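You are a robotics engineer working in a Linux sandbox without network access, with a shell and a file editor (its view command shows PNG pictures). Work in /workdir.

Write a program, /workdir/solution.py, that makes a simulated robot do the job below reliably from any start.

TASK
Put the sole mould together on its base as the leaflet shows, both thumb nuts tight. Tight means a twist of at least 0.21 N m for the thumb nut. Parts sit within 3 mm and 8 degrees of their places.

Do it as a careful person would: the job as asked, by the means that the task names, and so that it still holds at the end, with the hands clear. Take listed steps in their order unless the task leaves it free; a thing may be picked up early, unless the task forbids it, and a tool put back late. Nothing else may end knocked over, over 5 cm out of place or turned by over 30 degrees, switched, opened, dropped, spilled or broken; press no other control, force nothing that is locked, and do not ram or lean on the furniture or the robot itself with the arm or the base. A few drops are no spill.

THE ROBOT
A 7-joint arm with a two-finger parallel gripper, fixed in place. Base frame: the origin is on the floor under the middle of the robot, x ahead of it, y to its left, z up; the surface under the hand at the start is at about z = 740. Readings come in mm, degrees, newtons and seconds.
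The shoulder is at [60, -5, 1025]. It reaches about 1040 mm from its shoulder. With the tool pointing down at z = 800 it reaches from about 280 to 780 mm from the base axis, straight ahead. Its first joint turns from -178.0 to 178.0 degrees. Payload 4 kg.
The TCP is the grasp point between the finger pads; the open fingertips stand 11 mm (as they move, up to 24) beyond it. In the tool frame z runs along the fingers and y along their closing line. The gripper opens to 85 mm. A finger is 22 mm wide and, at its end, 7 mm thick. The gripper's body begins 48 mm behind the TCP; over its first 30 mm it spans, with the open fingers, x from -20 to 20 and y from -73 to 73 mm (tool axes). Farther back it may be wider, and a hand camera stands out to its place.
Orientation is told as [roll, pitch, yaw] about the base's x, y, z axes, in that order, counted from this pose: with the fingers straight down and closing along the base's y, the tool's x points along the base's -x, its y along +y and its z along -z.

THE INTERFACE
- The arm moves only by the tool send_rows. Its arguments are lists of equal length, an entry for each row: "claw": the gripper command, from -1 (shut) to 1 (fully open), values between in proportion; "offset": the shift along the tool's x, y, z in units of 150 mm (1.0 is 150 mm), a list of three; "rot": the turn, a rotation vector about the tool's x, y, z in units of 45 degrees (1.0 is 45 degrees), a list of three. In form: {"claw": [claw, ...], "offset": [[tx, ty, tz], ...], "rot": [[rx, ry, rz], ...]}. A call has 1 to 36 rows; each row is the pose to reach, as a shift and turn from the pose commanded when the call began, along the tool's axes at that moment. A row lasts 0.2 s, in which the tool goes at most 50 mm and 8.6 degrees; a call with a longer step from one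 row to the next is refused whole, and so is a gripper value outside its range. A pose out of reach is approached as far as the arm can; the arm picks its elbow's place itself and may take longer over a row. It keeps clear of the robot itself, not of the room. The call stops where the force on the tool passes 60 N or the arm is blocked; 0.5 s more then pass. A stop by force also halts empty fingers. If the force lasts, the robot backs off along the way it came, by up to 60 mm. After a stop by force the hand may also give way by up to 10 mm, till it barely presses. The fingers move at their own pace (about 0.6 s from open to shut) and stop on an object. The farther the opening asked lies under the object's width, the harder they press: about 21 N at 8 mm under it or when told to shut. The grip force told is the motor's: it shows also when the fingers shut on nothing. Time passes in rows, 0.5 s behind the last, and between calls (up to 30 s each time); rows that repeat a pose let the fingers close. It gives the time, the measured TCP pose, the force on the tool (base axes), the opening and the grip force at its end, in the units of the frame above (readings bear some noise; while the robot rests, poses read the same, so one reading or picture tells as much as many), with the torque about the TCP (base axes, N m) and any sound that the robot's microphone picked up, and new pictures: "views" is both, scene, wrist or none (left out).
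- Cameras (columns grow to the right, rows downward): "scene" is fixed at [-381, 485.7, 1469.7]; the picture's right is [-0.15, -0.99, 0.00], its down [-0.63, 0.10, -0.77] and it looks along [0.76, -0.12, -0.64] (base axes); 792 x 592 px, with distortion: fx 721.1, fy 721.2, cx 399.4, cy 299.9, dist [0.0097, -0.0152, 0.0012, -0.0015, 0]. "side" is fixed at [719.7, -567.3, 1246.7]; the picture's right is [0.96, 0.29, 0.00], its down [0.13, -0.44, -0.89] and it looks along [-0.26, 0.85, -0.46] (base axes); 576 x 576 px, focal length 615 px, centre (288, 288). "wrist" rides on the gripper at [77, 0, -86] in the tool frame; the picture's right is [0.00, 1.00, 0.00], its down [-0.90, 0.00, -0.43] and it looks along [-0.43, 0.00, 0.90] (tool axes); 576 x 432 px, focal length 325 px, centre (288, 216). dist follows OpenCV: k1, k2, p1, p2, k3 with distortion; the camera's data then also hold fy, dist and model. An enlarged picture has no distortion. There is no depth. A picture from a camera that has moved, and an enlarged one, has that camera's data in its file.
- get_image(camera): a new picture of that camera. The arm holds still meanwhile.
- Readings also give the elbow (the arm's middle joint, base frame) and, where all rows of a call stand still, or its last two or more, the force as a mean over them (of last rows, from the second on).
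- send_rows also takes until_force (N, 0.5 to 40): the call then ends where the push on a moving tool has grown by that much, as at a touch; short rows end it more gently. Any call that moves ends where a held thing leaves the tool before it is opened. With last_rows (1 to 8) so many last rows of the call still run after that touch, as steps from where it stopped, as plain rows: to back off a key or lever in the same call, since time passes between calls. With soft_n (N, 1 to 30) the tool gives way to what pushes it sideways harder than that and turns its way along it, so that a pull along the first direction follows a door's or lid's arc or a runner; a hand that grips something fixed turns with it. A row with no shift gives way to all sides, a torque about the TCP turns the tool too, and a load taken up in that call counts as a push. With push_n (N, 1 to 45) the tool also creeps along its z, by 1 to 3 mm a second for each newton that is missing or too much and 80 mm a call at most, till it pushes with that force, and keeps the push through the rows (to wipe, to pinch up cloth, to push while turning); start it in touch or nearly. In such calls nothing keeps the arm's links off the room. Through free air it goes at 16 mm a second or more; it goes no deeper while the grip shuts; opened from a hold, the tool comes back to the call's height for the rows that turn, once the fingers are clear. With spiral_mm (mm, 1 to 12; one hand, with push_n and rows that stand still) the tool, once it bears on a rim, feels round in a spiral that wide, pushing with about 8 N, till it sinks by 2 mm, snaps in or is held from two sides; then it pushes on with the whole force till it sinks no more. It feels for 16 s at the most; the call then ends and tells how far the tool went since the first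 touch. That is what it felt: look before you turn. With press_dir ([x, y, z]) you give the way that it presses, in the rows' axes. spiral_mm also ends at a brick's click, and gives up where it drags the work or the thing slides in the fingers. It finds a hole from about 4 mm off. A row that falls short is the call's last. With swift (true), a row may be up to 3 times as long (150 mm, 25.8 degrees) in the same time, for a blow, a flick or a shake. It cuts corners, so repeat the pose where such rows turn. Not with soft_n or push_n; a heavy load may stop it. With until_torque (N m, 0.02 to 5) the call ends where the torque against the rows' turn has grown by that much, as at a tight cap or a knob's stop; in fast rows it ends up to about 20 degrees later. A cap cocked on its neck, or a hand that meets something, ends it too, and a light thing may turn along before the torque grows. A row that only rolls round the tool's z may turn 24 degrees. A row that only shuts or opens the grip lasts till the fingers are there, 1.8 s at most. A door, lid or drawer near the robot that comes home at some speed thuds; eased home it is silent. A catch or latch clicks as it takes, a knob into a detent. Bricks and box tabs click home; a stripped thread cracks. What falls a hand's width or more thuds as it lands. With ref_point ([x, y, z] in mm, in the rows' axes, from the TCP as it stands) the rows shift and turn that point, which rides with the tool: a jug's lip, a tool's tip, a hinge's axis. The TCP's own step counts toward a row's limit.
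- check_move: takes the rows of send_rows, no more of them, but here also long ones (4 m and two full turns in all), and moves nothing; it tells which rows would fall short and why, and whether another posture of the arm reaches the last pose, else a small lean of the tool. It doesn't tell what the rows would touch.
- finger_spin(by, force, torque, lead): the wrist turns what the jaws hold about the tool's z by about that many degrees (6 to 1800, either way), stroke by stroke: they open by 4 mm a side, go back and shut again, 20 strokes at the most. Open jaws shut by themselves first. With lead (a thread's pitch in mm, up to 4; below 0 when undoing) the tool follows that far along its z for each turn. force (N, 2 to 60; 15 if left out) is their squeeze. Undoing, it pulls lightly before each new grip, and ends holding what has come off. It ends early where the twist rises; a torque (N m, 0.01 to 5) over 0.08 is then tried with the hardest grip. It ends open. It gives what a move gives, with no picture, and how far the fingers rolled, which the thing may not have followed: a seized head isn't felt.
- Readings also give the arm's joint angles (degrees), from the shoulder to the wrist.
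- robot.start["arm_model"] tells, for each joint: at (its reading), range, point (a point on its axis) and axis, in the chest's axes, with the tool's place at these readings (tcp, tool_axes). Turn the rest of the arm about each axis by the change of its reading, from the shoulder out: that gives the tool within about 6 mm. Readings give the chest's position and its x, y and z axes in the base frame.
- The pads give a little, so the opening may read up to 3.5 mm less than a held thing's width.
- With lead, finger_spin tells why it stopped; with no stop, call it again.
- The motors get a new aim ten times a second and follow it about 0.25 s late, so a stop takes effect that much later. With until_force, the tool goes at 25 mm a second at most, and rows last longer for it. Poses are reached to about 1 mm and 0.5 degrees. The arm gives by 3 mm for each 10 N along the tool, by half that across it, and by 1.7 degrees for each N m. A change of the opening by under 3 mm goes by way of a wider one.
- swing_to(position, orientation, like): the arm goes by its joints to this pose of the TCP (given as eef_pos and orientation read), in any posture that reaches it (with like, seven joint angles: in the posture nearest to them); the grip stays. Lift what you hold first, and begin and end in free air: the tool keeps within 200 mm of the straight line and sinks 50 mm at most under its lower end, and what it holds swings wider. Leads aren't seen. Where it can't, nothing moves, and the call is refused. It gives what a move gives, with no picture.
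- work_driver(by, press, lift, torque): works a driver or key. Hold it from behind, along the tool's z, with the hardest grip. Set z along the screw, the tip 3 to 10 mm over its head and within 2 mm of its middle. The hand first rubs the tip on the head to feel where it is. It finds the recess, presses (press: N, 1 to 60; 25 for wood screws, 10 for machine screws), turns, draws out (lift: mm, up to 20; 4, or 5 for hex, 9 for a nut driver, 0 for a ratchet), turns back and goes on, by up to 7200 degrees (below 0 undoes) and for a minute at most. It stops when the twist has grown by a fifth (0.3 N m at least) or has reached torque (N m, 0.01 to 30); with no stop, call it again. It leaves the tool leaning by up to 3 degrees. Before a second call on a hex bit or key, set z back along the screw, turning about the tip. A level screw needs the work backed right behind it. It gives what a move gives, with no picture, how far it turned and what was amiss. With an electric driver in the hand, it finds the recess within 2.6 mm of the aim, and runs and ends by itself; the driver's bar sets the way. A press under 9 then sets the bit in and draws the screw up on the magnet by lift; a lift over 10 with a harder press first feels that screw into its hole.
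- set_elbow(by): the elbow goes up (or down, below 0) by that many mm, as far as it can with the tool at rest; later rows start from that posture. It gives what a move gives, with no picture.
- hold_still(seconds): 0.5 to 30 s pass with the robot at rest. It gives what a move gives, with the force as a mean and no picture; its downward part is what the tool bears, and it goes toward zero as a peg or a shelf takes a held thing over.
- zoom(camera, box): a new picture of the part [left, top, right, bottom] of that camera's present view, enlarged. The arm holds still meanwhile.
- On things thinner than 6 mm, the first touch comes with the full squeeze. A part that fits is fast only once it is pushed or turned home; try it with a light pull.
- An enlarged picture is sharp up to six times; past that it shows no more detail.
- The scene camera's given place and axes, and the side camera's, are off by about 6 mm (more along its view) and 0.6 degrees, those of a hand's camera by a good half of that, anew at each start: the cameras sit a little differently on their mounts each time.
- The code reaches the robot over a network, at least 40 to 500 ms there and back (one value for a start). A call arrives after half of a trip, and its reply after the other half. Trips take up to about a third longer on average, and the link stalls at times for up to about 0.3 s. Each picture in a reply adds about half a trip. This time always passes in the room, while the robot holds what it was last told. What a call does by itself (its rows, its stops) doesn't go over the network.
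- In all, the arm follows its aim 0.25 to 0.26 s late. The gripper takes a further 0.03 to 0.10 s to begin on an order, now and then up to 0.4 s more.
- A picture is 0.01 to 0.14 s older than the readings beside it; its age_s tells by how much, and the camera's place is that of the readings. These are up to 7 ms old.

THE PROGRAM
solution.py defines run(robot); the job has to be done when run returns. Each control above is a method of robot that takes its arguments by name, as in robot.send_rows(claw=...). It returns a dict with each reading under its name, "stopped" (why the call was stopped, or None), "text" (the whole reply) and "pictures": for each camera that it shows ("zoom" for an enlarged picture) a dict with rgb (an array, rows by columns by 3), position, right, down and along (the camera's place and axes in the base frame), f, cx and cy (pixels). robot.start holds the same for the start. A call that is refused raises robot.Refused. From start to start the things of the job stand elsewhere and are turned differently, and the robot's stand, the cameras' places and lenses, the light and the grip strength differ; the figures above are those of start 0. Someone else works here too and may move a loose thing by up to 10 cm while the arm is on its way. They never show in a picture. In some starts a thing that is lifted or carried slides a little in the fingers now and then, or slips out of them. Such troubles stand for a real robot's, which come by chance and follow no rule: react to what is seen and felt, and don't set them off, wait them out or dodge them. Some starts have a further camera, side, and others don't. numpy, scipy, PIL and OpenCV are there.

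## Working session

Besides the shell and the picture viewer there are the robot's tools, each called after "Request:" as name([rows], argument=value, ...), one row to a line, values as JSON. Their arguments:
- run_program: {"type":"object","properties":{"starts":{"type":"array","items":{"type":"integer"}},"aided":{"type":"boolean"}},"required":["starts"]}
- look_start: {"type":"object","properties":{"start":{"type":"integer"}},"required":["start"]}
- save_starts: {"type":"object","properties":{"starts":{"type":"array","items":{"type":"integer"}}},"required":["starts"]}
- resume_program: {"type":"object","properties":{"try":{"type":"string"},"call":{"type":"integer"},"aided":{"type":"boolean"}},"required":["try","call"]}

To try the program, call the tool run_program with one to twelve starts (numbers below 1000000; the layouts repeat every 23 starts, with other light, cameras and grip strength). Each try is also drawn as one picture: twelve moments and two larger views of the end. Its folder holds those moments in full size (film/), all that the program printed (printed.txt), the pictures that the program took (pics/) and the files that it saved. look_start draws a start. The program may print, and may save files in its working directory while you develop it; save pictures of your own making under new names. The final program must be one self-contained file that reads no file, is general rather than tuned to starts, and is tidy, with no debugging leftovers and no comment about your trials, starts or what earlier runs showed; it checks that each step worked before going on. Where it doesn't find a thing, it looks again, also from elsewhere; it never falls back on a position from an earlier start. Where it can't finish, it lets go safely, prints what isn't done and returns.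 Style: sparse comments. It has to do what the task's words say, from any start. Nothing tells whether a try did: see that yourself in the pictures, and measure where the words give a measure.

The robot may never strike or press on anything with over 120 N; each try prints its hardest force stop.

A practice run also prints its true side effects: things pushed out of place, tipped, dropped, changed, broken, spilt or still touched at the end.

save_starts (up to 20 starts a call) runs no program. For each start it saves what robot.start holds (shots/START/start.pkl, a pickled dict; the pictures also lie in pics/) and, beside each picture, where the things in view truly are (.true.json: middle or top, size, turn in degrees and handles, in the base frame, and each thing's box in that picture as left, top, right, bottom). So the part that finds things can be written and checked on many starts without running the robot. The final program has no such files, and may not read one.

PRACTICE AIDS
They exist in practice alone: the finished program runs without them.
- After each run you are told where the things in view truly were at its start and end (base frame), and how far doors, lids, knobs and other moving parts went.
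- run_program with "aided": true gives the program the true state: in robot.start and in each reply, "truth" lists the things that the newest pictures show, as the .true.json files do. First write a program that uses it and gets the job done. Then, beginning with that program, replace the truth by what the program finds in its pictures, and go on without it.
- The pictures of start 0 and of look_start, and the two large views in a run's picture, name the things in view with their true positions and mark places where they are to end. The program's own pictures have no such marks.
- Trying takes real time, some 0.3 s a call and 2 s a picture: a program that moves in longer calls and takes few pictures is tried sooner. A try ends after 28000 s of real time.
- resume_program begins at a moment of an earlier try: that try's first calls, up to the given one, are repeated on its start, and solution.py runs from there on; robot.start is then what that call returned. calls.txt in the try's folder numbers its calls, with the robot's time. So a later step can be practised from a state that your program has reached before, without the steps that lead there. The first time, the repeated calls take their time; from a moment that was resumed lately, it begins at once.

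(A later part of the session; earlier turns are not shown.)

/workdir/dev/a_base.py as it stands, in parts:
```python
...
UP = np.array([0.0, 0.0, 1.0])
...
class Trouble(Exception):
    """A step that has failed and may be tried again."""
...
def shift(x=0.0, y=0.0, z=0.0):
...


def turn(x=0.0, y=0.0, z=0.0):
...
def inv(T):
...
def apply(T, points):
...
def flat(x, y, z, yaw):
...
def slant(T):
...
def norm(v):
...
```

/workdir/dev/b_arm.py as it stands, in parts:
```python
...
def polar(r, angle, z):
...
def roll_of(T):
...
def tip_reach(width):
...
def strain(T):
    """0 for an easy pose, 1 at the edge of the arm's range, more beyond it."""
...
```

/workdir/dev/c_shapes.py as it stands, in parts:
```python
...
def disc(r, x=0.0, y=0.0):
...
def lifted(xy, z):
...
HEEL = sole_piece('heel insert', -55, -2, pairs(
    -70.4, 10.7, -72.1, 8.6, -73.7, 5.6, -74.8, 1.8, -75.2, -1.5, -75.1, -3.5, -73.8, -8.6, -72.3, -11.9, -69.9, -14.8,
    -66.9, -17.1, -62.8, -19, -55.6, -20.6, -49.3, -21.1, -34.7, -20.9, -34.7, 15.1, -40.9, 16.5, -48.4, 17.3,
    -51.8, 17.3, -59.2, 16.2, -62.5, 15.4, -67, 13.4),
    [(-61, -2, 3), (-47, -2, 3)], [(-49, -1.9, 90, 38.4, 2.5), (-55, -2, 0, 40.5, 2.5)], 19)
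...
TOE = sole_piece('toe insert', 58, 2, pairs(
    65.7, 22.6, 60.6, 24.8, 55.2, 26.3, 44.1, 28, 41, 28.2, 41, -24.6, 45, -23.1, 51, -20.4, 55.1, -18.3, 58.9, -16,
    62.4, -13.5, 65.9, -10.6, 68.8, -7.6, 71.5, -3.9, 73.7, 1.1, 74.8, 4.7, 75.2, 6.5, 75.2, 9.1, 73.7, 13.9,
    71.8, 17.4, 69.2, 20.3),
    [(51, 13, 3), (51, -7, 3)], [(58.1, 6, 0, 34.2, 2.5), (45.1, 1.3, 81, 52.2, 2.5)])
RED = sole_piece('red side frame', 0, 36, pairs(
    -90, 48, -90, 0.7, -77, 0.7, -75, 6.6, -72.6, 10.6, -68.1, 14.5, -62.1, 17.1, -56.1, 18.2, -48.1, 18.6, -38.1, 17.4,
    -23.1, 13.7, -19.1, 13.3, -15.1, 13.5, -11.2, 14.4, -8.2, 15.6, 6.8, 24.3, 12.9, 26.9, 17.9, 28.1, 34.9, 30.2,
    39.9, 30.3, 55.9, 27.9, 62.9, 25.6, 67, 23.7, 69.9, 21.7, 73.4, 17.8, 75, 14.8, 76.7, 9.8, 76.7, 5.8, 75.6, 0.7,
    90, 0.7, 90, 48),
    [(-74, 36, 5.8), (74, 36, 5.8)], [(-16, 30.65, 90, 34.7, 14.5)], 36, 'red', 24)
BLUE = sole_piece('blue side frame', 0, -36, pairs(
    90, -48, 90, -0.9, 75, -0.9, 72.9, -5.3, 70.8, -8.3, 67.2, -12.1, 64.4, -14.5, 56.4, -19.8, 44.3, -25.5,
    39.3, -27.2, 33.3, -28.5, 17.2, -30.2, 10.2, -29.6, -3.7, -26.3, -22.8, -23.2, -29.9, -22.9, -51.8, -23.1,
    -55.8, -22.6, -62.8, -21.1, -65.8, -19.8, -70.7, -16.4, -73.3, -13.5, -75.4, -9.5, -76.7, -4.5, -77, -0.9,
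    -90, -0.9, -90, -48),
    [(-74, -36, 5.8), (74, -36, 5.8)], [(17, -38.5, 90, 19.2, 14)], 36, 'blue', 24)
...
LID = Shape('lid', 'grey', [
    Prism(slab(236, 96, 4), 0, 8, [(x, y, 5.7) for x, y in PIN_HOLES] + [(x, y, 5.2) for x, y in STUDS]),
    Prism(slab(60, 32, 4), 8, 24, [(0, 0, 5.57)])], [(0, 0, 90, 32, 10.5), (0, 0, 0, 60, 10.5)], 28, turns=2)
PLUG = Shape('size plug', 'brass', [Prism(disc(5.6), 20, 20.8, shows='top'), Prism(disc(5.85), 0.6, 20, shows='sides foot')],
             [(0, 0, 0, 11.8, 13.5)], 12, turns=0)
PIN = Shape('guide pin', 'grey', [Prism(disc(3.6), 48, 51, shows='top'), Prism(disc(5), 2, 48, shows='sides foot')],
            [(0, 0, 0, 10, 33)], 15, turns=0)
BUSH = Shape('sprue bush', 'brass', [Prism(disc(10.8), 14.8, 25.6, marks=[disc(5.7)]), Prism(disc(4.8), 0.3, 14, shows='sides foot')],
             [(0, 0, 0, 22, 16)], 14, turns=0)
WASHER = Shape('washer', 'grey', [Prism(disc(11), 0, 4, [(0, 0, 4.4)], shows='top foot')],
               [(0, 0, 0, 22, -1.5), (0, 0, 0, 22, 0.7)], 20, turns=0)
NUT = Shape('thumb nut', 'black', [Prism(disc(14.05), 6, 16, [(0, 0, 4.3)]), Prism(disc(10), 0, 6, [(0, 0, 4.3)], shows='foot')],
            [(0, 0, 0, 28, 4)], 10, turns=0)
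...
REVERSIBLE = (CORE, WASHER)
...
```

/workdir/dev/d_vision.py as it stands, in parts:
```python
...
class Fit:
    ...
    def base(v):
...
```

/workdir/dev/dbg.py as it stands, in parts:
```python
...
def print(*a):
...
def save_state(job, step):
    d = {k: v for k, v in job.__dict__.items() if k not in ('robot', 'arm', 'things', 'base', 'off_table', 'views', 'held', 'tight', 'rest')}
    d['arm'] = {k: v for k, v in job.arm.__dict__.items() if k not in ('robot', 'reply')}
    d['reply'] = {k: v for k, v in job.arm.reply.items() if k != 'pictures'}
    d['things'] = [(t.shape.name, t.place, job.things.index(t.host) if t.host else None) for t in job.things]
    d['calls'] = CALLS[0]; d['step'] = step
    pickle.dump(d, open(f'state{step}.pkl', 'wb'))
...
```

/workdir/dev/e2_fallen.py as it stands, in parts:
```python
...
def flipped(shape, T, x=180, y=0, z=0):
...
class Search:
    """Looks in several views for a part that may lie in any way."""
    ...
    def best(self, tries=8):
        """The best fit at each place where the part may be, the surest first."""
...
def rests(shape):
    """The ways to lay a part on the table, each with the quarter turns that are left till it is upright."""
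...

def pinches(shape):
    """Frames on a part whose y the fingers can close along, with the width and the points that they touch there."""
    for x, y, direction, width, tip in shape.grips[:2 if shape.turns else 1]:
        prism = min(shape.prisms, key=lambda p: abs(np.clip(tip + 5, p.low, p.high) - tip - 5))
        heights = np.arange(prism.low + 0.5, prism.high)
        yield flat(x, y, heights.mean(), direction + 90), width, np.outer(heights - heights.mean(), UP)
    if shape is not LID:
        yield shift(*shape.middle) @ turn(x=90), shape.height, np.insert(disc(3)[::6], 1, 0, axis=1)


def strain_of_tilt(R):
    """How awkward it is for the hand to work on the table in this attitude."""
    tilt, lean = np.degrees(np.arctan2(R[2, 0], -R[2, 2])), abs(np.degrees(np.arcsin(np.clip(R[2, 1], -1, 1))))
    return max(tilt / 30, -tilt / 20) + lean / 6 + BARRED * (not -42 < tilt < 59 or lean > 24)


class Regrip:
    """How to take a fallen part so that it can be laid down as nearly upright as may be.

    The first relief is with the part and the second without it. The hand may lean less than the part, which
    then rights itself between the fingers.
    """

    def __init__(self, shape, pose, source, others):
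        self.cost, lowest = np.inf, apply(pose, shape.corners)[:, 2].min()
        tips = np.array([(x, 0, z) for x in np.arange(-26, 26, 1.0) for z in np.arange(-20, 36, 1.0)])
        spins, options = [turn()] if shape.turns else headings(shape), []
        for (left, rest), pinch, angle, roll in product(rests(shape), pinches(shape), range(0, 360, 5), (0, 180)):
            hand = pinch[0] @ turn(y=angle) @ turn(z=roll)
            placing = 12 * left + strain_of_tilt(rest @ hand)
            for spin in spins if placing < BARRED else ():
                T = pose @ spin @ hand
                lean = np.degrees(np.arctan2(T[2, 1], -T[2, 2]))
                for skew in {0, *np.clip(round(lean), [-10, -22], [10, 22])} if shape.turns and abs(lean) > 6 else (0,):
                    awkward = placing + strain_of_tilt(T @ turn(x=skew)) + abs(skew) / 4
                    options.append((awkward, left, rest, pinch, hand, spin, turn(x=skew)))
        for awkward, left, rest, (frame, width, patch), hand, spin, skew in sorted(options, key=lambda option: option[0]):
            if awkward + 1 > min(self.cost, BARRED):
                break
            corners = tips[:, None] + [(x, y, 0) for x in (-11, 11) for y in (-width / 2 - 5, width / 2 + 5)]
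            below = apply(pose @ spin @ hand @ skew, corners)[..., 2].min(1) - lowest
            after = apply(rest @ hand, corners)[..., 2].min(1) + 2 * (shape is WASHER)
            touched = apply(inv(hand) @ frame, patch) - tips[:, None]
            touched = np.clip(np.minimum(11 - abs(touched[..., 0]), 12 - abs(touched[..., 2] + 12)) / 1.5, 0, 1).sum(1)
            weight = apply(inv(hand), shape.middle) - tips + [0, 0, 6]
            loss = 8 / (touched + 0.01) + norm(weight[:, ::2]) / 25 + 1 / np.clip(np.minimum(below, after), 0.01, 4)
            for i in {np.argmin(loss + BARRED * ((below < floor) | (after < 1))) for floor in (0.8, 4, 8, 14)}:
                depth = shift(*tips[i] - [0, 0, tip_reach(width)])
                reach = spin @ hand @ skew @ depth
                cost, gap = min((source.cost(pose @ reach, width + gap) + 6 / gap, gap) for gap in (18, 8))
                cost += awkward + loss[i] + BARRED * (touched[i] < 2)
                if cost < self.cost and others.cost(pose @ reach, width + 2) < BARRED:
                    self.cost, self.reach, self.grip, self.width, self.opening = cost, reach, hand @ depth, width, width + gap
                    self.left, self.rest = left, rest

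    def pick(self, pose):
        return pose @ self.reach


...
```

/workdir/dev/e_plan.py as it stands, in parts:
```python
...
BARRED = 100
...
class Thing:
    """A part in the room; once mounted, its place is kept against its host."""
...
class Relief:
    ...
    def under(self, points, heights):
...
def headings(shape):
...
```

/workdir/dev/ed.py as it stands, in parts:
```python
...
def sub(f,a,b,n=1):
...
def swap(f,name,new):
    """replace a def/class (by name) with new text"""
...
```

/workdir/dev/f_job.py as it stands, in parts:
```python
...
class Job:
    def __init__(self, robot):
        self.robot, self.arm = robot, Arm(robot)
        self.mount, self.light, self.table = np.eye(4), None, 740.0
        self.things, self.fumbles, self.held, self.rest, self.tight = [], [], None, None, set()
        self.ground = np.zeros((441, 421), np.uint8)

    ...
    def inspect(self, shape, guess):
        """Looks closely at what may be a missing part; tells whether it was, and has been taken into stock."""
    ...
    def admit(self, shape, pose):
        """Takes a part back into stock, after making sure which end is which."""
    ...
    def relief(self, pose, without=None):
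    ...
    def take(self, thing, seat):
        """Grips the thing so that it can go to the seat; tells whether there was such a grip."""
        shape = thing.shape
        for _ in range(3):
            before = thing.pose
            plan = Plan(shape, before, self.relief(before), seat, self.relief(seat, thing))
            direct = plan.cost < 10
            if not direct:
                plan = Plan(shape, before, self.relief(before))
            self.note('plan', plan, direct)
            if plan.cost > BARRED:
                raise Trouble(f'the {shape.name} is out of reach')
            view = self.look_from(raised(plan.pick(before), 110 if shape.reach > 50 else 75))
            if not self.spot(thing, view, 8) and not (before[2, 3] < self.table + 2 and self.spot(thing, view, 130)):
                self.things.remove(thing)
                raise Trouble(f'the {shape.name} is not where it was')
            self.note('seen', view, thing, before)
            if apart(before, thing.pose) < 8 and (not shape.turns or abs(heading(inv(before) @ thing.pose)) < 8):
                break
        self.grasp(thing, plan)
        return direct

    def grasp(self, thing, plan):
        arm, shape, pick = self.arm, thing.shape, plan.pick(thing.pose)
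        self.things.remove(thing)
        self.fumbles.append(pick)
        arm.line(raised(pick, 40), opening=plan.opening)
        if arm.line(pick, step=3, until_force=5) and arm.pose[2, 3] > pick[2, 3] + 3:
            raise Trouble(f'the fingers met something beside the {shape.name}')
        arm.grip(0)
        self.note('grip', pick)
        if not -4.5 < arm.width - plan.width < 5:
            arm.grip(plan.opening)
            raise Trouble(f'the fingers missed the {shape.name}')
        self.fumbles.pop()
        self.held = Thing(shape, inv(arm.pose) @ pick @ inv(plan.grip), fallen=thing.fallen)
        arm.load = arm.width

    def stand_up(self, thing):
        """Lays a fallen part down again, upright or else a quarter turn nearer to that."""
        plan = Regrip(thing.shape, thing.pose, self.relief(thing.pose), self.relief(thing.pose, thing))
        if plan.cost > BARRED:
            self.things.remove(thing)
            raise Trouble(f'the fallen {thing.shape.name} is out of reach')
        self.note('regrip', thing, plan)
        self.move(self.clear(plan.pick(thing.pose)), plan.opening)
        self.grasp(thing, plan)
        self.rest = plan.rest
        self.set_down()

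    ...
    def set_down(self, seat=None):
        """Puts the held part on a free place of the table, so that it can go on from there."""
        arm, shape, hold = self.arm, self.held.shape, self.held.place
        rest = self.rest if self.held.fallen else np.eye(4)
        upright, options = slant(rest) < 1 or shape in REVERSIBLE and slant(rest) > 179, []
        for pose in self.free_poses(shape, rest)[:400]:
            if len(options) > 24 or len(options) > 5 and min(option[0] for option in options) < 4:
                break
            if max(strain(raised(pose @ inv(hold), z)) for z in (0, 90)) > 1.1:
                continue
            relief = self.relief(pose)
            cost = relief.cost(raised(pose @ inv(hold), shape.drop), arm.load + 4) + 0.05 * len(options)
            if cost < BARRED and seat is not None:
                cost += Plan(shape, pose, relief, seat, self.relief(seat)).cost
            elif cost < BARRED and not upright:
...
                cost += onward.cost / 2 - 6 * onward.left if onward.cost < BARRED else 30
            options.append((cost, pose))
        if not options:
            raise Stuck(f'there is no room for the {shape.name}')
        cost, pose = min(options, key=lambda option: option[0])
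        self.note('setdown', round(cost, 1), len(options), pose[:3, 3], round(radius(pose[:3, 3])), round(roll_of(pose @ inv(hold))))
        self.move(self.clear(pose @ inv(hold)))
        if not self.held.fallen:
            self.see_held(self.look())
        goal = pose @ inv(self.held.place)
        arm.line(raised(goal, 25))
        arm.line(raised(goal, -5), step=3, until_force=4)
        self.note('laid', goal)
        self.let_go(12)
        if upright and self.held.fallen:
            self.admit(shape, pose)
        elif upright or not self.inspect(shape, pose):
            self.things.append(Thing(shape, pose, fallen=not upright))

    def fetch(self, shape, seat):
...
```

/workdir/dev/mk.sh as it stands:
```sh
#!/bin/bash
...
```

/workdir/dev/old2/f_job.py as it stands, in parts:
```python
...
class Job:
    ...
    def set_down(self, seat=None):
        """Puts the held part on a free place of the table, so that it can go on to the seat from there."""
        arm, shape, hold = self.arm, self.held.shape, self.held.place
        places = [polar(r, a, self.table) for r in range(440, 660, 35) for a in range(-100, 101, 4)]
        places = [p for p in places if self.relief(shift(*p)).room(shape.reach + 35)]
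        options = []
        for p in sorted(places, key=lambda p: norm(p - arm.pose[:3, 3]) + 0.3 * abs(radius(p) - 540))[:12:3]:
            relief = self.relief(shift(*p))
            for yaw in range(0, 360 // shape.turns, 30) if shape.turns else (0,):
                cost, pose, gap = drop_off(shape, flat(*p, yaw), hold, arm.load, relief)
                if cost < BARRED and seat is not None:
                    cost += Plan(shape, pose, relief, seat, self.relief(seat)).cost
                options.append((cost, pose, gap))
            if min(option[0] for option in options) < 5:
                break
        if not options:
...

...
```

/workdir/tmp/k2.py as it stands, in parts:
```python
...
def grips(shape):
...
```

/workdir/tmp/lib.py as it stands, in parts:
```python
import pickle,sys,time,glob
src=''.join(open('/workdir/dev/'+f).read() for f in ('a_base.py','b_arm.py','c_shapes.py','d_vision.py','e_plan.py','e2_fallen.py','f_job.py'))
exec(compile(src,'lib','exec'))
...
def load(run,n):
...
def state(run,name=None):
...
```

```bash
cd /workdir/dev; cat > /tmp/x.py <<'E'
from ed import *
swap('e2_fallen.py','pinches','''
def pinches(shape):
    """Frames on a part whose y the fingers can close along: with the width, the points touched and how unsure that is."""
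    for x, y, direction, width, tip in shape.grips[:2 if shape.turns else 1]:
        prism = min(shape.prisms, key=lambda p: abs(np.clip(tip + 5, p.low, p.high) - tip - 5))
        heights = np.arange(prism.low + 0.5, prism.high)
        upright = np.outer(heights - heights.mean(), UP)
        yield flat(x, y, heights.mean(), direction + 90), width, upright, 0
    if shape is not LID:
        yield shift(*shape.middle) @ turn(x=90), shape.height, np.insert(disc(3)[::6], 1, 0, axis=1), 0 if shape.turns else 2
    for direction, offset in product(range(0, 180, 15), range(-40, 41, 20)) if shape.turns and shape is not LID else ():
        frame = flat(*shape.middle, direction) @ shift(offset)
        rim = apply(inv(frame), lifted(shape.face.rim[0], 0))
        sides = rim[abs(rim[:, 0]) < 9, 1]
        if abs(offset) < shape.size / 2 and np.ptp(sides) < 58:
            yield frame @ shift(y=(sides.min() + sides.max()) / 2), np.ptp(sides), upright, 4 + abs(offset) / 20
''')
swap('e2_fallen.py','Regrip','''
class Regrip:
    """How to take a fallen or hemmed-in part so that it can be laid down as nearly upright as may be.

    The first relief is with the part and the second without it. The hand may lean less than the part, which
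    then rights itself between the fingers.
    """

    def __init__(self, shape, pose, source, others):
        self.cost, lowest = np.inf, apply(pose, shape.corners)[:, 2].min()
        tips = np.array([(x, 0, z) for x in np.arange(-24, 25, 1.5) for z in np.arange(-20, 36, 1.0)])
        options = sorted(self.options(shape, pose), key=lambda option: option[0])
        for awkward, left, rest, width, patch, hand, skewed in options[:1500]:
            if awkward + 1 > min(self.cost, BARRED):
                break
            corners = np.array([(x, s * (width / 2 + y), 0) for x in (-11, 0, 11) for y in (2, 7, 11.5) for s in (-1, 1)])
            points = apply(pose @ skewed, (tips[:, None] + corners).reshape(-1, 3))
            below, beside = ((points[:, 2] - others.under(points, heights)).reshape(len(tips), -1).min(1) for heights in (others.near, others.wide))
            below = np.minimum(below, points[:, 2].reshape(len(tips), -1).min(1) - lowest)
            after = apply(rest @ hand, tips)[:, 2] + (corners @ (rest @ hand)[2, :3]).min() + 2 * (shape is WASHER)
            touched = patch - tips[:, None]
            touched = np.clip(np.minimum(11 - abs(touched[..., 0]), 12 - abs(touched[..., 2] + 12)) / 1.5, 0, 1).sum(1)
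            loss = 8 / (touched + 0.01) + norm(tips - [0, 0, 6]) / 25 + 1 / np.clip(np.minimum(below, after), 0.01, 4) + 0.7 * (beside < 0.3)
            for i in {np.argmin(loss + BARRED * ((below < floor) | (after < 1))) for floor in (0.8, 5)}:
                depth = shift(*tips[i] - [0, 0, tip_reach(width)])
                if awkward + loss[i] < self.cost and touched[i] >= 2:
                    cost, gap = min((source.cost(pose @ skewed @ depth, width + gap) + 6 / gap, gap) for gap in (18, 8))
                    if awkward + loss[i] + cost < self.cost:
                        self.cost, self.left, self.rest = awkward + loss[i] + cost, left, rest
                        self.reach, self.grip, self.width, self.opening = skewed @ depth, hand @ depth, width, width + gap

    @staticmethod
    def options(shape, pose):
        """The hand's attitudes on the part that suit both taking it and laying it down."""
        spins, ways = [turn()] if shape.turns else headings(shape), rests(shape)
        for (frame, width, patch, unsure), angle, roll in product(pinches(shape), range(0, 360, 5), (0, 180)):
            hand = frame @ turn(y=angle) @ turn(z=roll)
            placings = [(12 * left + strain_of_tilt(rest @ hand), left, rest) for left, rest in ways if unsure < 4 or left != 1]
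            placing, left, rest = min(placings, key=lambda option: option[0])
            for spin in spins if placing < BARRED else ():
                T = pose @ spin @ hand
                lean = np.degrees(np.arctan2(T[2, 1], -T[2, 2]))
                for skew in {0, *np.clip(round(lean), [-10, -22], [10, 22])} if shape.turns and abs(lean) > 6 else (0,):
                    skewed = spin @ hand @ turn(x=skew)
                    awkward = unsure + placing + strain_of_tilt(pose @ skewed) + abs(skew) / 4
                    if awkward < BARRED and strain(pose @ skewed) < 1.3:
                        yield awkward, left, rest, width, apply(inv(hand) @ frame, patch), hand, skewed

    def pick(self, pose):
        return pose @ self.reach
''')
sub('f_job.py','''                raise Trouble(f'the {shape.name} is out of reach')
            view =''','''                thing.fallen = True
                raise Trouble(f'the {shape.name} is hemmed in')
            view =''')
sub('f_job.py','''        if not -4.5 < arm.width - plan.width < 5:''','''        if not -4.5 - 0.25 * plan.width * thing.fallen < arm.width - plan.width < 5 + 3 * thing.fallen:''')
sub('f_job.py','self.rest = plan.rest','self.regrip = plan')
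sub('f_job.py','self.held, self.rest, self.tight','self.held, self.regrip, self.tight')
sub('dbg.py',"'tight', 'rest')","'tight', 'regrip')")
sub('f_job.py','''        rest = self.rest if self.held.fallen else np.eye(4)
        upright, options = slant(rest) < 1 or shape in REVERSIBLE and slant(rest) > 179, []
''','''        rest, left = (self.regrip.rest, self.regrip.left) if self.held.fallen else (np.eye(4), 0)
        options = []
''')
sub('f_job.py','min(option[0] for option in options) < 4:','min(option[0] for option in options) < 5:')
sub('f_job.py','''            elif cost < BARRED and not upright:
                onward = Regrip(shape, pose, relief, relief)
                cost += onward.cost / 2 - 6 * onward.left if onward.cost < BARRED else 30
''','''            elif cost < BARRED and left:
                cost += min(Regrip(shape, pose, relief, relief).cost - 12 * (left - 1), 60) / 2
''')
sub('f_job.py','''        if upright and self.held.fallen:
            self.admit(shape, pose)
        elif upright or not self.inspect(shape, pose):
            self.things.append(Thing(shape, pose, fallen=not upright))
''','''        if self.held.fallen and not left:
            self.admit(shape, pose)
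        elif not left or not self.inspect(shape, pose):
            self.things.append(Thing(shape, pose, fallen=left > 0))
''')
E
PYTHONPATH=. python3 /tmp/x.py; ./mk.sh; cd ../tmp; cat > w3.py <<'E'
from lib import *
tl=lambda R:(round(np.degrees(np.arctan2(R[2, 0], -R[2, 2]))),round(np.degrees(np.arcsin(R[2,1]))))
def test(job,shape,pose,txt=''):
    th=Thing(shape,pose); job.things.append(th); t=time.time()
    p=Regrip(shape,pose,job.relief(pose),job.relief(pose,th)); job.things.remove(th)
    print(txt,shape.name,f'cost {p.cost:.1f}',*(() if p.cost>1e3 else (f'left {p.left} w {p.width:.1f} open {p.opening:.1f} pick',tl(p.pick(pose)),'roll',round(roll_of(p.pick(pose))),'put',tl(p.rest@p.grip))),f'{time.time()-t:.1f}s',flush=True)
job=state('026_start9','f158'); test(job,TOE,flipped(TOE,flat(376,406,job.table,0)) if 0 else Search([load('026_start9',n) for n in (44,45,46)],TOE,job.things,job.relief(shift(381,406,0))).best()[0].pose)
job=state('026_start5','f81') if glob.glob('/workdir/runs/026_start5/statef81.pkl') else state('026_start5','f*'); test(job,TOE,flat(462,502,job.table,15))
job=state('025_start6'); job.things=[t for t in job.things if t.shape is not BLUE]; test(job,BLUE,pickle.load(open('fr.pkl','rb')))
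B=job.base.pose
test(job,BLUE,B@shift(0,62+12.5,0),'along base')
test(job,RED,B@shift(0,-62-12.5,0),'along base')
for sh in (PIN,PLUG,NUT,BUSH,WASHER):
    rest=rests(sh)[2][1]; r=sh.reach
    test(job,sh,B@shift(0,62+r+.3,0)@rest,'along base')
    test(job,sh,B@shift(0,62+sh.height/2+.3,0)@turn(z=90)@rest,'end to base')
    test(job,sh,B@shift(0,62+r+.3,0),'upright at base')
job.things=[job.base]
for sh in (PLUG,PIN,NUT,BUSH,HEEL):
    rest=rests(sh)[2][1]
    for r in (440,550,660):
        c=[Regrip(sh,flat(*polar(r,0,job.table),yaw)@rest,*[job.relief(shift(*polar(r,0,0)))]*2).cost for yaw in range(0,360,45)]
        print(sh.name,r,np.array(c),flush=True)
E
OMP_NUM_THREADS=1 python3 w3.py
```

```text
 toe insert cost 30.0 left 2 w 50.3 open 68.3 pick (0, 0) roll 87 put (0, 0) 1.5s
 toe insert cost 5.8 left 0 w 52.7 open 70.7 pick (0, 0) roll -66 put (0, 0) 1.4sTraceback (most recent call last):
  File "/workdir/tmp/w3.py", line 9, in <module>
    job=state('025_start6'); job.things=[t for t in job.things if t.shape is not BLUE]; test(job,BLUE,pickle.load(open('fr.pkl','rb')))
                                                                                        ~~~~^^^^^^^^^^^^^^^^^^^^^^^^^^^^^^^^^^^^^^^^^^^
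  File "/workdir/tmp/w3.py", line 5, in test
    p=Regrip(shape,pose,job.relief(pose),job.relief(pose,th)); job.things.remove(th)
  File "lib", line 1095, in __init__
  File "lib", line 1119, in options
  File "lib", line 1075, in pinches
    return _methods._ptp(a, axis=axis, out=out, **kwargs)
           ~~~~~~~~~~~~~^^^^^^^^^^^^^^^^^^^^^^^^^^^^^^^^^
    umr_maximum(a, axis, None, out, keepdims),
    ~~~~~~~~~~~^^^^^^^^^^^^^^^^^^^^^^^^^^^^^^
ValueError: zero-size array to reduction operation maximum which has no identity
```

```bash
cd /workdir/dev; ls -la; wc -l *.py; cat mk.sh; cat ed.py
```

```text
total 208
drwxr-xr-x 4 agent agent  4096 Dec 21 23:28 .
drwxr-xr-x 8 agent agent  4096 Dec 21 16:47 ..
-rw-r--r-- 1 agent agent  1586 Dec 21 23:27 a_base.py
-rw-r--r-- 1 agent agent  8166 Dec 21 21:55 b_arm.py
-rw-r--r-- 1 agent agent 10543 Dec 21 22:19 c_shapes.py
-rw-r--r-- 1 agent agent 16379 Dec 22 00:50 d_vision.py
-rw-r--r-- 1 agent agent  4629 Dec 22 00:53 dbg.py
-rw-r--r-- 1 agent agent  1224 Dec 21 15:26 e1.py
-rw-r--r-- 1 agent agent  2512 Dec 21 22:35 e10.py
-rw-r--r-- 1 agent agent  1539 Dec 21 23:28 e11.py
-rw-r--r-- 1 agent agent  1518 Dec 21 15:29 e2.py
-rw-r--r-- 1 agent agent 17666 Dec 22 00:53 e2_fallen.py
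-rw-r--r-- 1 agent agent  1720 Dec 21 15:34 e3.py
-rw-r--r-- 1 agent agent  1231 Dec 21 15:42 e4.py
-rw-r--r-- 1 agent agent  1120 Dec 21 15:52 e5.py
-rw-r--r-- 1 agent agent   780 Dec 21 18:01 e6.py
-rw-r--r-- 1 agent agent  1780 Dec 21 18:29 e7.py
-rw-r--r-- 1 agent agent  2504 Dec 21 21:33 e8.py
-rw-r--r-- 1 agent agent   947 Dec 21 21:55 e9.py
-rw-r--r-- 1 agent agent  7330 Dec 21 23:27 e_plan.py
-rw-r--r-- 1 agent agent   692 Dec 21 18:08 ed.py
-rw-r--r-- 1 agent agent 29373 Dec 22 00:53 f_job.py
-rw-r--r-- 1 agent agent   326 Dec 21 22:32 g_run.py
-rw-r--r-- 1 agent agent   161 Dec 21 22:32 m1.py
-rw-r--r-- 1 agent agent   656 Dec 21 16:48 m2.py
-rw-r--r-- 1 agent agent  1447 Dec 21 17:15 m3.py
-rwxr-xr-x 1 agent agent   195 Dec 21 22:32 mk.sh
drwxr-xr-x 2 agent agent  4096 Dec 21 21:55 old
drwxr-xr-x 2 agent agent  4096 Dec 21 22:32 old2
-rw-r--r-- 1 agent agent   278 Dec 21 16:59 st.py
-rw-r--r-- 1 agent agent  5736 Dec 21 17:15 state.py
-rw-r--r-- 1 agent agent  3758 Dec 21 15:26 x0.py
    80 a_base.py
   181 b_arm.py
   168 c_shapes.py
   300 d_vision.py
    72 dbg.py
    24 e1.py
    45 e10.py
    33 e11.py
    34 e2.py
   287 e2_fallen.py
    31 e3.py
    28 e4.py
    17 e5.py
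    17 e6.py
    28 e7.py
    32 e8.py
    12 e9.py
   142 e_plan.py
    11 ed.py
   559 f_job.py
    10 g_run.py
     7 m1.py
    12 m2.py
    30 m3.py
     3 st.py
     1 state.py
    66 x0.py
  2230 total
#!/bin/bash
cd /workdir/dev; cat a_base.py b_arm.py c_shapes.py d_vision.py e_plan.py e2_fallen.py f_job.py g_run.py "$@" > ../solution.py; python3 -c "exec(open('/workdir/solution.py').read())"
import re
def sub(f,a,b,n=1):
    s=open('/workdir/dev/'+f).read(); assert a in s,(f,a); open('/workdir/dev/'+f,'w').write(s.replace(a,b,n))
def swap(f,name,new):
    """replace a def/class (by name) with new text"""
    s=open('/workdir/dev/'+f).read()
    m=re.search(r'^( *)(def|class) '+name+r'\b.*?(?=^\1\S|^ {0,3}\S|\Z)' if False else r'^( *)(def|class) '+name+r'\b',s,re.M); assert m,name
    ind=len(m.group(1)); lines=s[m.start():].split('\n'); k=1
    while k<len(lines) and (not lines[k].strip() or len(lines[k])-len(lines[k].lstrip())>ind): k+=1
    while not lines[k-1].strip(): k-=1
    open('/workdir/dev/'+f,'w').write(s[:m.start()]+new.strip('\n')+'\n'+'\n'.join(lines[k:]))
```

```bash
cd /workdir/dev; cat a_base.py b_arm.py
```

```text
"""Assembles the sole mould as its leaflet shows. Units: mm, degrees, newtons; poses are 4 x 4 matrices."""
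from functools import lru_cache
from itertools import chain, islice, product

import cv2
import numpy as np
from scipy.optimize import least_squares
from scipy.spatial import cKDTree
from scipy.spatial.transform import Rotation

UP = np.array([0.0, 0.0, 1.0])
DOWN = np.diag([-1.0, 1.0, -1.0, 1.0])


class Trouble(Exception):
    """A step that has failed and may be tried again."""


class Stuck(Exception):
    """A step that can't be done."""


# ---------------------------------------------------------------- geometry

def shift(x=0.0, y=0.0, z=0.0):
    T = np.eye(4)
    T[:3, 3] = x, y, z
    return T


def turn(x=0.0, y=0.0, z=0.0):
    T = np.eye(4)
    T[:3, :3] = cv2.Rodrigues(np.radians([x, y, z]).astype(float))[0]
    return T


def screw(v):
    return shift(*v[:3]) @ turn(*v[3:6])


def unscrew(T):
    return np.r_[T[:3, 3], Rotation.from_matrix(T[:3, :3]).as_rotvec(degrees=True)]


def inv(T):
    return np.linalg.inv(T)


def apply(T, points):
    return np.asarray(points, float) @ T[:3, :3].T + T[:3, 3]


def raised(T, dz):
    return shift(z=dz) @ T


def flat(x, y, z, yaw):
    return shift(x, y, z) @ turn(z=yaw)


def heading(T):
    return np.degrees(np.arctan2(T[1, 0] - T[0, 1], T[0, 0] + T[1, 1]))


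def slant(T):
    return np.degrees(np.arccos(np.clip(T[2, 2], -1, 1)))


def wrap(angle):
    return (angle + 180) % 360 - 180


def norm(v):
    return np.linalg.norm(v, axis=-1)


def apart(A, B):
    return norm(A[:2, 3] - B[:2, 3])


# ---------------------------------------------------------------- arm

SHOULDER = np.array([60.0, 0.0, 1025.0])
UPPER_ARM, FOREARM, HAND = 420.8, 314.4, 309.5


def azimuth(p):
    return np.degrees(np.arctan2(p[1] - SHOULDER[1], p[0] - SHOULDER[0]))


def radius(p):
    return norm(np.asarray(p)[..., :2] - SHOULDER[:2])


def polar(r, angle, z):
    return np.array([SHOULDER[0] + r * np.cos(np.radians(angle)), SHOULDER[1] + r * np.sin(np.radians(angle)), z])


def tool_pose(p, roll, tilt=0.0):
    """Roll 0 has the camera on the far side; a positive tilt swings the fingers toward the camera's side."""
    return flat(*p, azimuth(p) + 180 + roll) @ DOWN @ turn(y=tilt)


def roll_of(T):
    return wrap(heading(T @ DOWN) - azimuth(T[:3, 3]) - 180)


def tip_reach(width):
    return np.sqrt(57.0 ** 2 - (width / 2 - 5.7) ** 2) - 32.7


def posture(T):
    """The wrist's distance from the shoulder and the joint angles with the elbow on top."""
    w = T[:3, 3] - HAND * T[:3, 2] - SHOULDER
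    span = norm(w)
    elbow = np.arccos(np.clip((span ** 2 - UPPER_ARM ** 2 - FOREARM ** 2) / (2 * UPPER_ARM * FOREARM), -1, 1))
    base = np.arctan2(w[1], w[0])
    lift = np.arctan2(np.hypot(w[0], w[1]), w[2]) - np.arctan2(FOREARM * np.sin(elbow), UPPER_ARM + FOREARM * np.cos(elbow))
    M = (turn(z=np.degrees(base)) @ turn(y=np.degrees(lift + elbow)))[:3, :3].T @ T[:3, :3] * [-1, -1, 1]
    wrist = -np.arctan2(M[1, 2], M[0, 2]), np.arccos(np.clip(M[2, 2], -1, 1)), -np.arctan2(M[2, 1], -M[2, 0])
    return span, np.degrees([base, lift, 0, elbow, *wrist])


def strain(T):
    """0 for an easy pose, 1 at the edge of the arm's range, more beyond it."""
    span, joints = posture(T)
    wrist = T[:3, 3] - HAND * T[:3, 2]
    body = min((40 - wrist[0]) / 40, (345 - abs(wrist[1])) / 40)
    return max(0, body, (span - 690) / 34, (300 - span) / 35, (joints[5] - 100) / 13, (abs(joints[6]) - 110) / 50,
               (abs(roll_of(T)) - 110) / 50, (abs(joints[4]) - 45) / 40, (18 - joints[5]) / 14)


def within_reach(T):
    """The pose, drawn in till the arm can take it."""
    wrist = T[:3, 3] - HAND * T[:3, 2] - SHOULDER
    return shift(*wrist[:2] * min(0, np.sqrt(728 ** 2 - wrist[2] ** 2) / norm(wrist[:2]) - 1)) @ T


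def ease(poses):
    """The poses after the first, with a short last step, which ends more precisely."""
    back = unscrew(inv(poses[-1]) @ poses[-2])
    return [*poses[1:-1], poses[-1] @ screw(back * 0.5 / max(norm(back[:3]), 2)), poses[-1]]


class Arm:
    def __init__(self, robot):
        self.robot = robot
        self.opening, self.load = 85.0, 0.0
        self.bias = np.zeros(3)
        self.read(robot.start)
        self.aim = self.pose.copy()
        self.doubt = np.array([0.1, 0.005])
        last = robot.start['joint angles'][6]
        self.roll = last + wrap(roll_of(self.pose) - last)

    def read(self, reply):
        self.reply = reply
        self.pose = np.eye(4)
        self.pose[:3, :3] = Rotation.from_euler('xyz', reply['orientation'], degrees=True).as_matrix()
        self.pose = shift(*reply['eef_pos'] + self.bias) @ self.pose @ DOWN
        self.width = reply['gripper_width']
        self.force = np.array(reply['contact_force'])
        return reply

    def follow(self, poses, opening=None, **options):
        """Runs through the poses; tells whether the tool was stopped on the way."""
        if opening is not None:
            self.opening = float(np.clip(opening, 0, 85))
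        while poses:
            steps = [unscrew(inv(self.aim) @ T) for T in poses[:36]]
            count = next((i for i, s in enumerate(steps) if i and norm(s[3:]) > 165), len(steps))
            steps = np.array(steps[:count])
            self.read(self.robot.send_rows(claw=[self.opening / 42.5 - 1] * count, offset=(steps[:, :3] / 150).tolist(),
                                           rot=(steps[:, 3:] / 45).tolist(), views='none', **options))
            for T in poses[:count]:
                self.roll += wrap(roll_of(T) - self.roll)
            goal, poses = poses[count - 1], poses[count:]
            way = goal[:3, 3] - self.aim[:3, 3]
            self.aim = goal
            if self.width < self.load - 5:
                self.load = 0.0
                self.resync()
                raise Trouble('the part slipped out of the fingers')
            if 'as far along as the tool got' in (self.reply['stopped'] or '') and norm(way) > 0:
                self.aim = shift(*way * (way @ (self.pose[:3, 3] - goal[:3, 3])) / (way @ way)) @ goal
                self.doubt[0] += 0.1
                return True
            error = unscrew(inv(goal) @ self.pose)
            if self.reply['stopped'] or 'out of reach' in self.reply['text'] or norm(error[:3]) > 12 or norm(error[3:]) > 6:
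                self.resync()
                return True
            if norm(way) > 0 and not options:
                self.doubt += [0.01 + (norm(way) / 600) ** 2, 0.0003]
                self.blend(0.25 + (min(norm(way), 100) / 150) ** 2)
        return False

    def blend(self, variance):
        """Readings scatter round the commanded pose, which is not told: keep a running estimate of it."""
        error, scatter = unscrew(inv(self.aim) @ self.pose), np.array([variance, 0.05])
        self.doubt = np.maximum(self.doubt, norm(error.reshape(2, 3)) ** 2 / 3 - 2.5 * scatter)
        gain = self.doubt / (self.doubt + scatter)
        self.aim = self.aim @ screw(np.repeat(gain, 3) * error)
        self.doubt *= 1 - gain

    def agree_with(self, tool):
        """Takes over the tool's place as the hand's camera tells it."""
        change = tool[:3, 3] - self.pose[:3, 3]
        self.bias += change
        self.pose, self.aim = shift(*change) @ self.pose, shift(*change) @ self.aim

    def resync(self):
        self.aim, self.doubt = self.pose.copy(), np.array([1.0, 0.1])
        self.roll += wrap(roll_of(self.pose) - self.roll)

    def line(self, goal, step=30.0, opening=None, **options):
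        v = unscrew(inv(self.aim) @ goal)
        n = int(max(norm(v[:3]) / step, norm(v[3:]) / 7.5)) + 1
        return self.follow(ease([self.aim] + [self.aim @ screw(v * k / n) for k in range(1, n + 1)]), opening, **options)

    def grip(self, opening):
        self.load = 0.0
        self.follow([self.aim] * 2, opening)

    def route(self, goals, step):
        """Poses along straight legs that keep off the shoulder, the tool rolling the way that its last joint allows."""
        def numbers(T, roll):
            return np.r_[T[:3, 3], roll, unscrew(turn(z=-heading(T @ DOWN)) @ T @ DOWN)[3:]]

        def pose(v, nearest):
            p = polar(max(radius(v[:3]), nearest), azimuth(v), v[2])
            return within_reach(flat(*p, azimuth(p) + v[3] + 180) @ turn(*v[4:]) @ DOWN)

        poses, a = [], numbers(self.aim, self.roll + wrap(roll_of(self.aim) - self.roll))
        for goal in goals:
            b = numbers(goal, roll_of(goal))
            for n in range(1, 200):
                leg = [pose(v, min(radius(a), radius(b), 420)) for v in np.linspace(a, b, n + 1)]
                moves = (unscrew(inv(A) @ B) for A, B in zip(leg, leg[1:]))
                if abs(b[3] - a[3]) < 30 * n and all(norm(m[:3]) < step and norm(m[3:]) < 7.5 for m in moves):
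                    break
            poses, a = poses + leg[1:], b
        return ease([self.aim] + poses)

    def lift_elbow(self):
        joints = posture(self.pose)[1]
        sag = SHOULDER[2] + UPPER_ARM * np.cos(np.radians(joints[1])) - self.reply['elbow'][2]
        if sag > 25:
            self.read(self.robot.set_elbow(by=float(min(sag, 200))))

    def contorted(self):
        joints = self.reply['joint angles']
        return abs(joints[2]) > 70 or abs(joints[4]) > 100 or joints[5] < -25

    def swing(self, T):
        """Goes to the pose by the joints, into the posture with the elbow on top and the wrist bent down."""
        angles = Rotation.from_matrix((T @ DOWN)[:3, :3]).as_euler('xyz', degrees=True)
        self.read(self.robot.swing_to(position=T[:3, 3].tolist(), orientation=angles.tolist(), like=posture(T)[1].tolist()))
        self.roll = roll_of(self.pose)
        self.resync()
```

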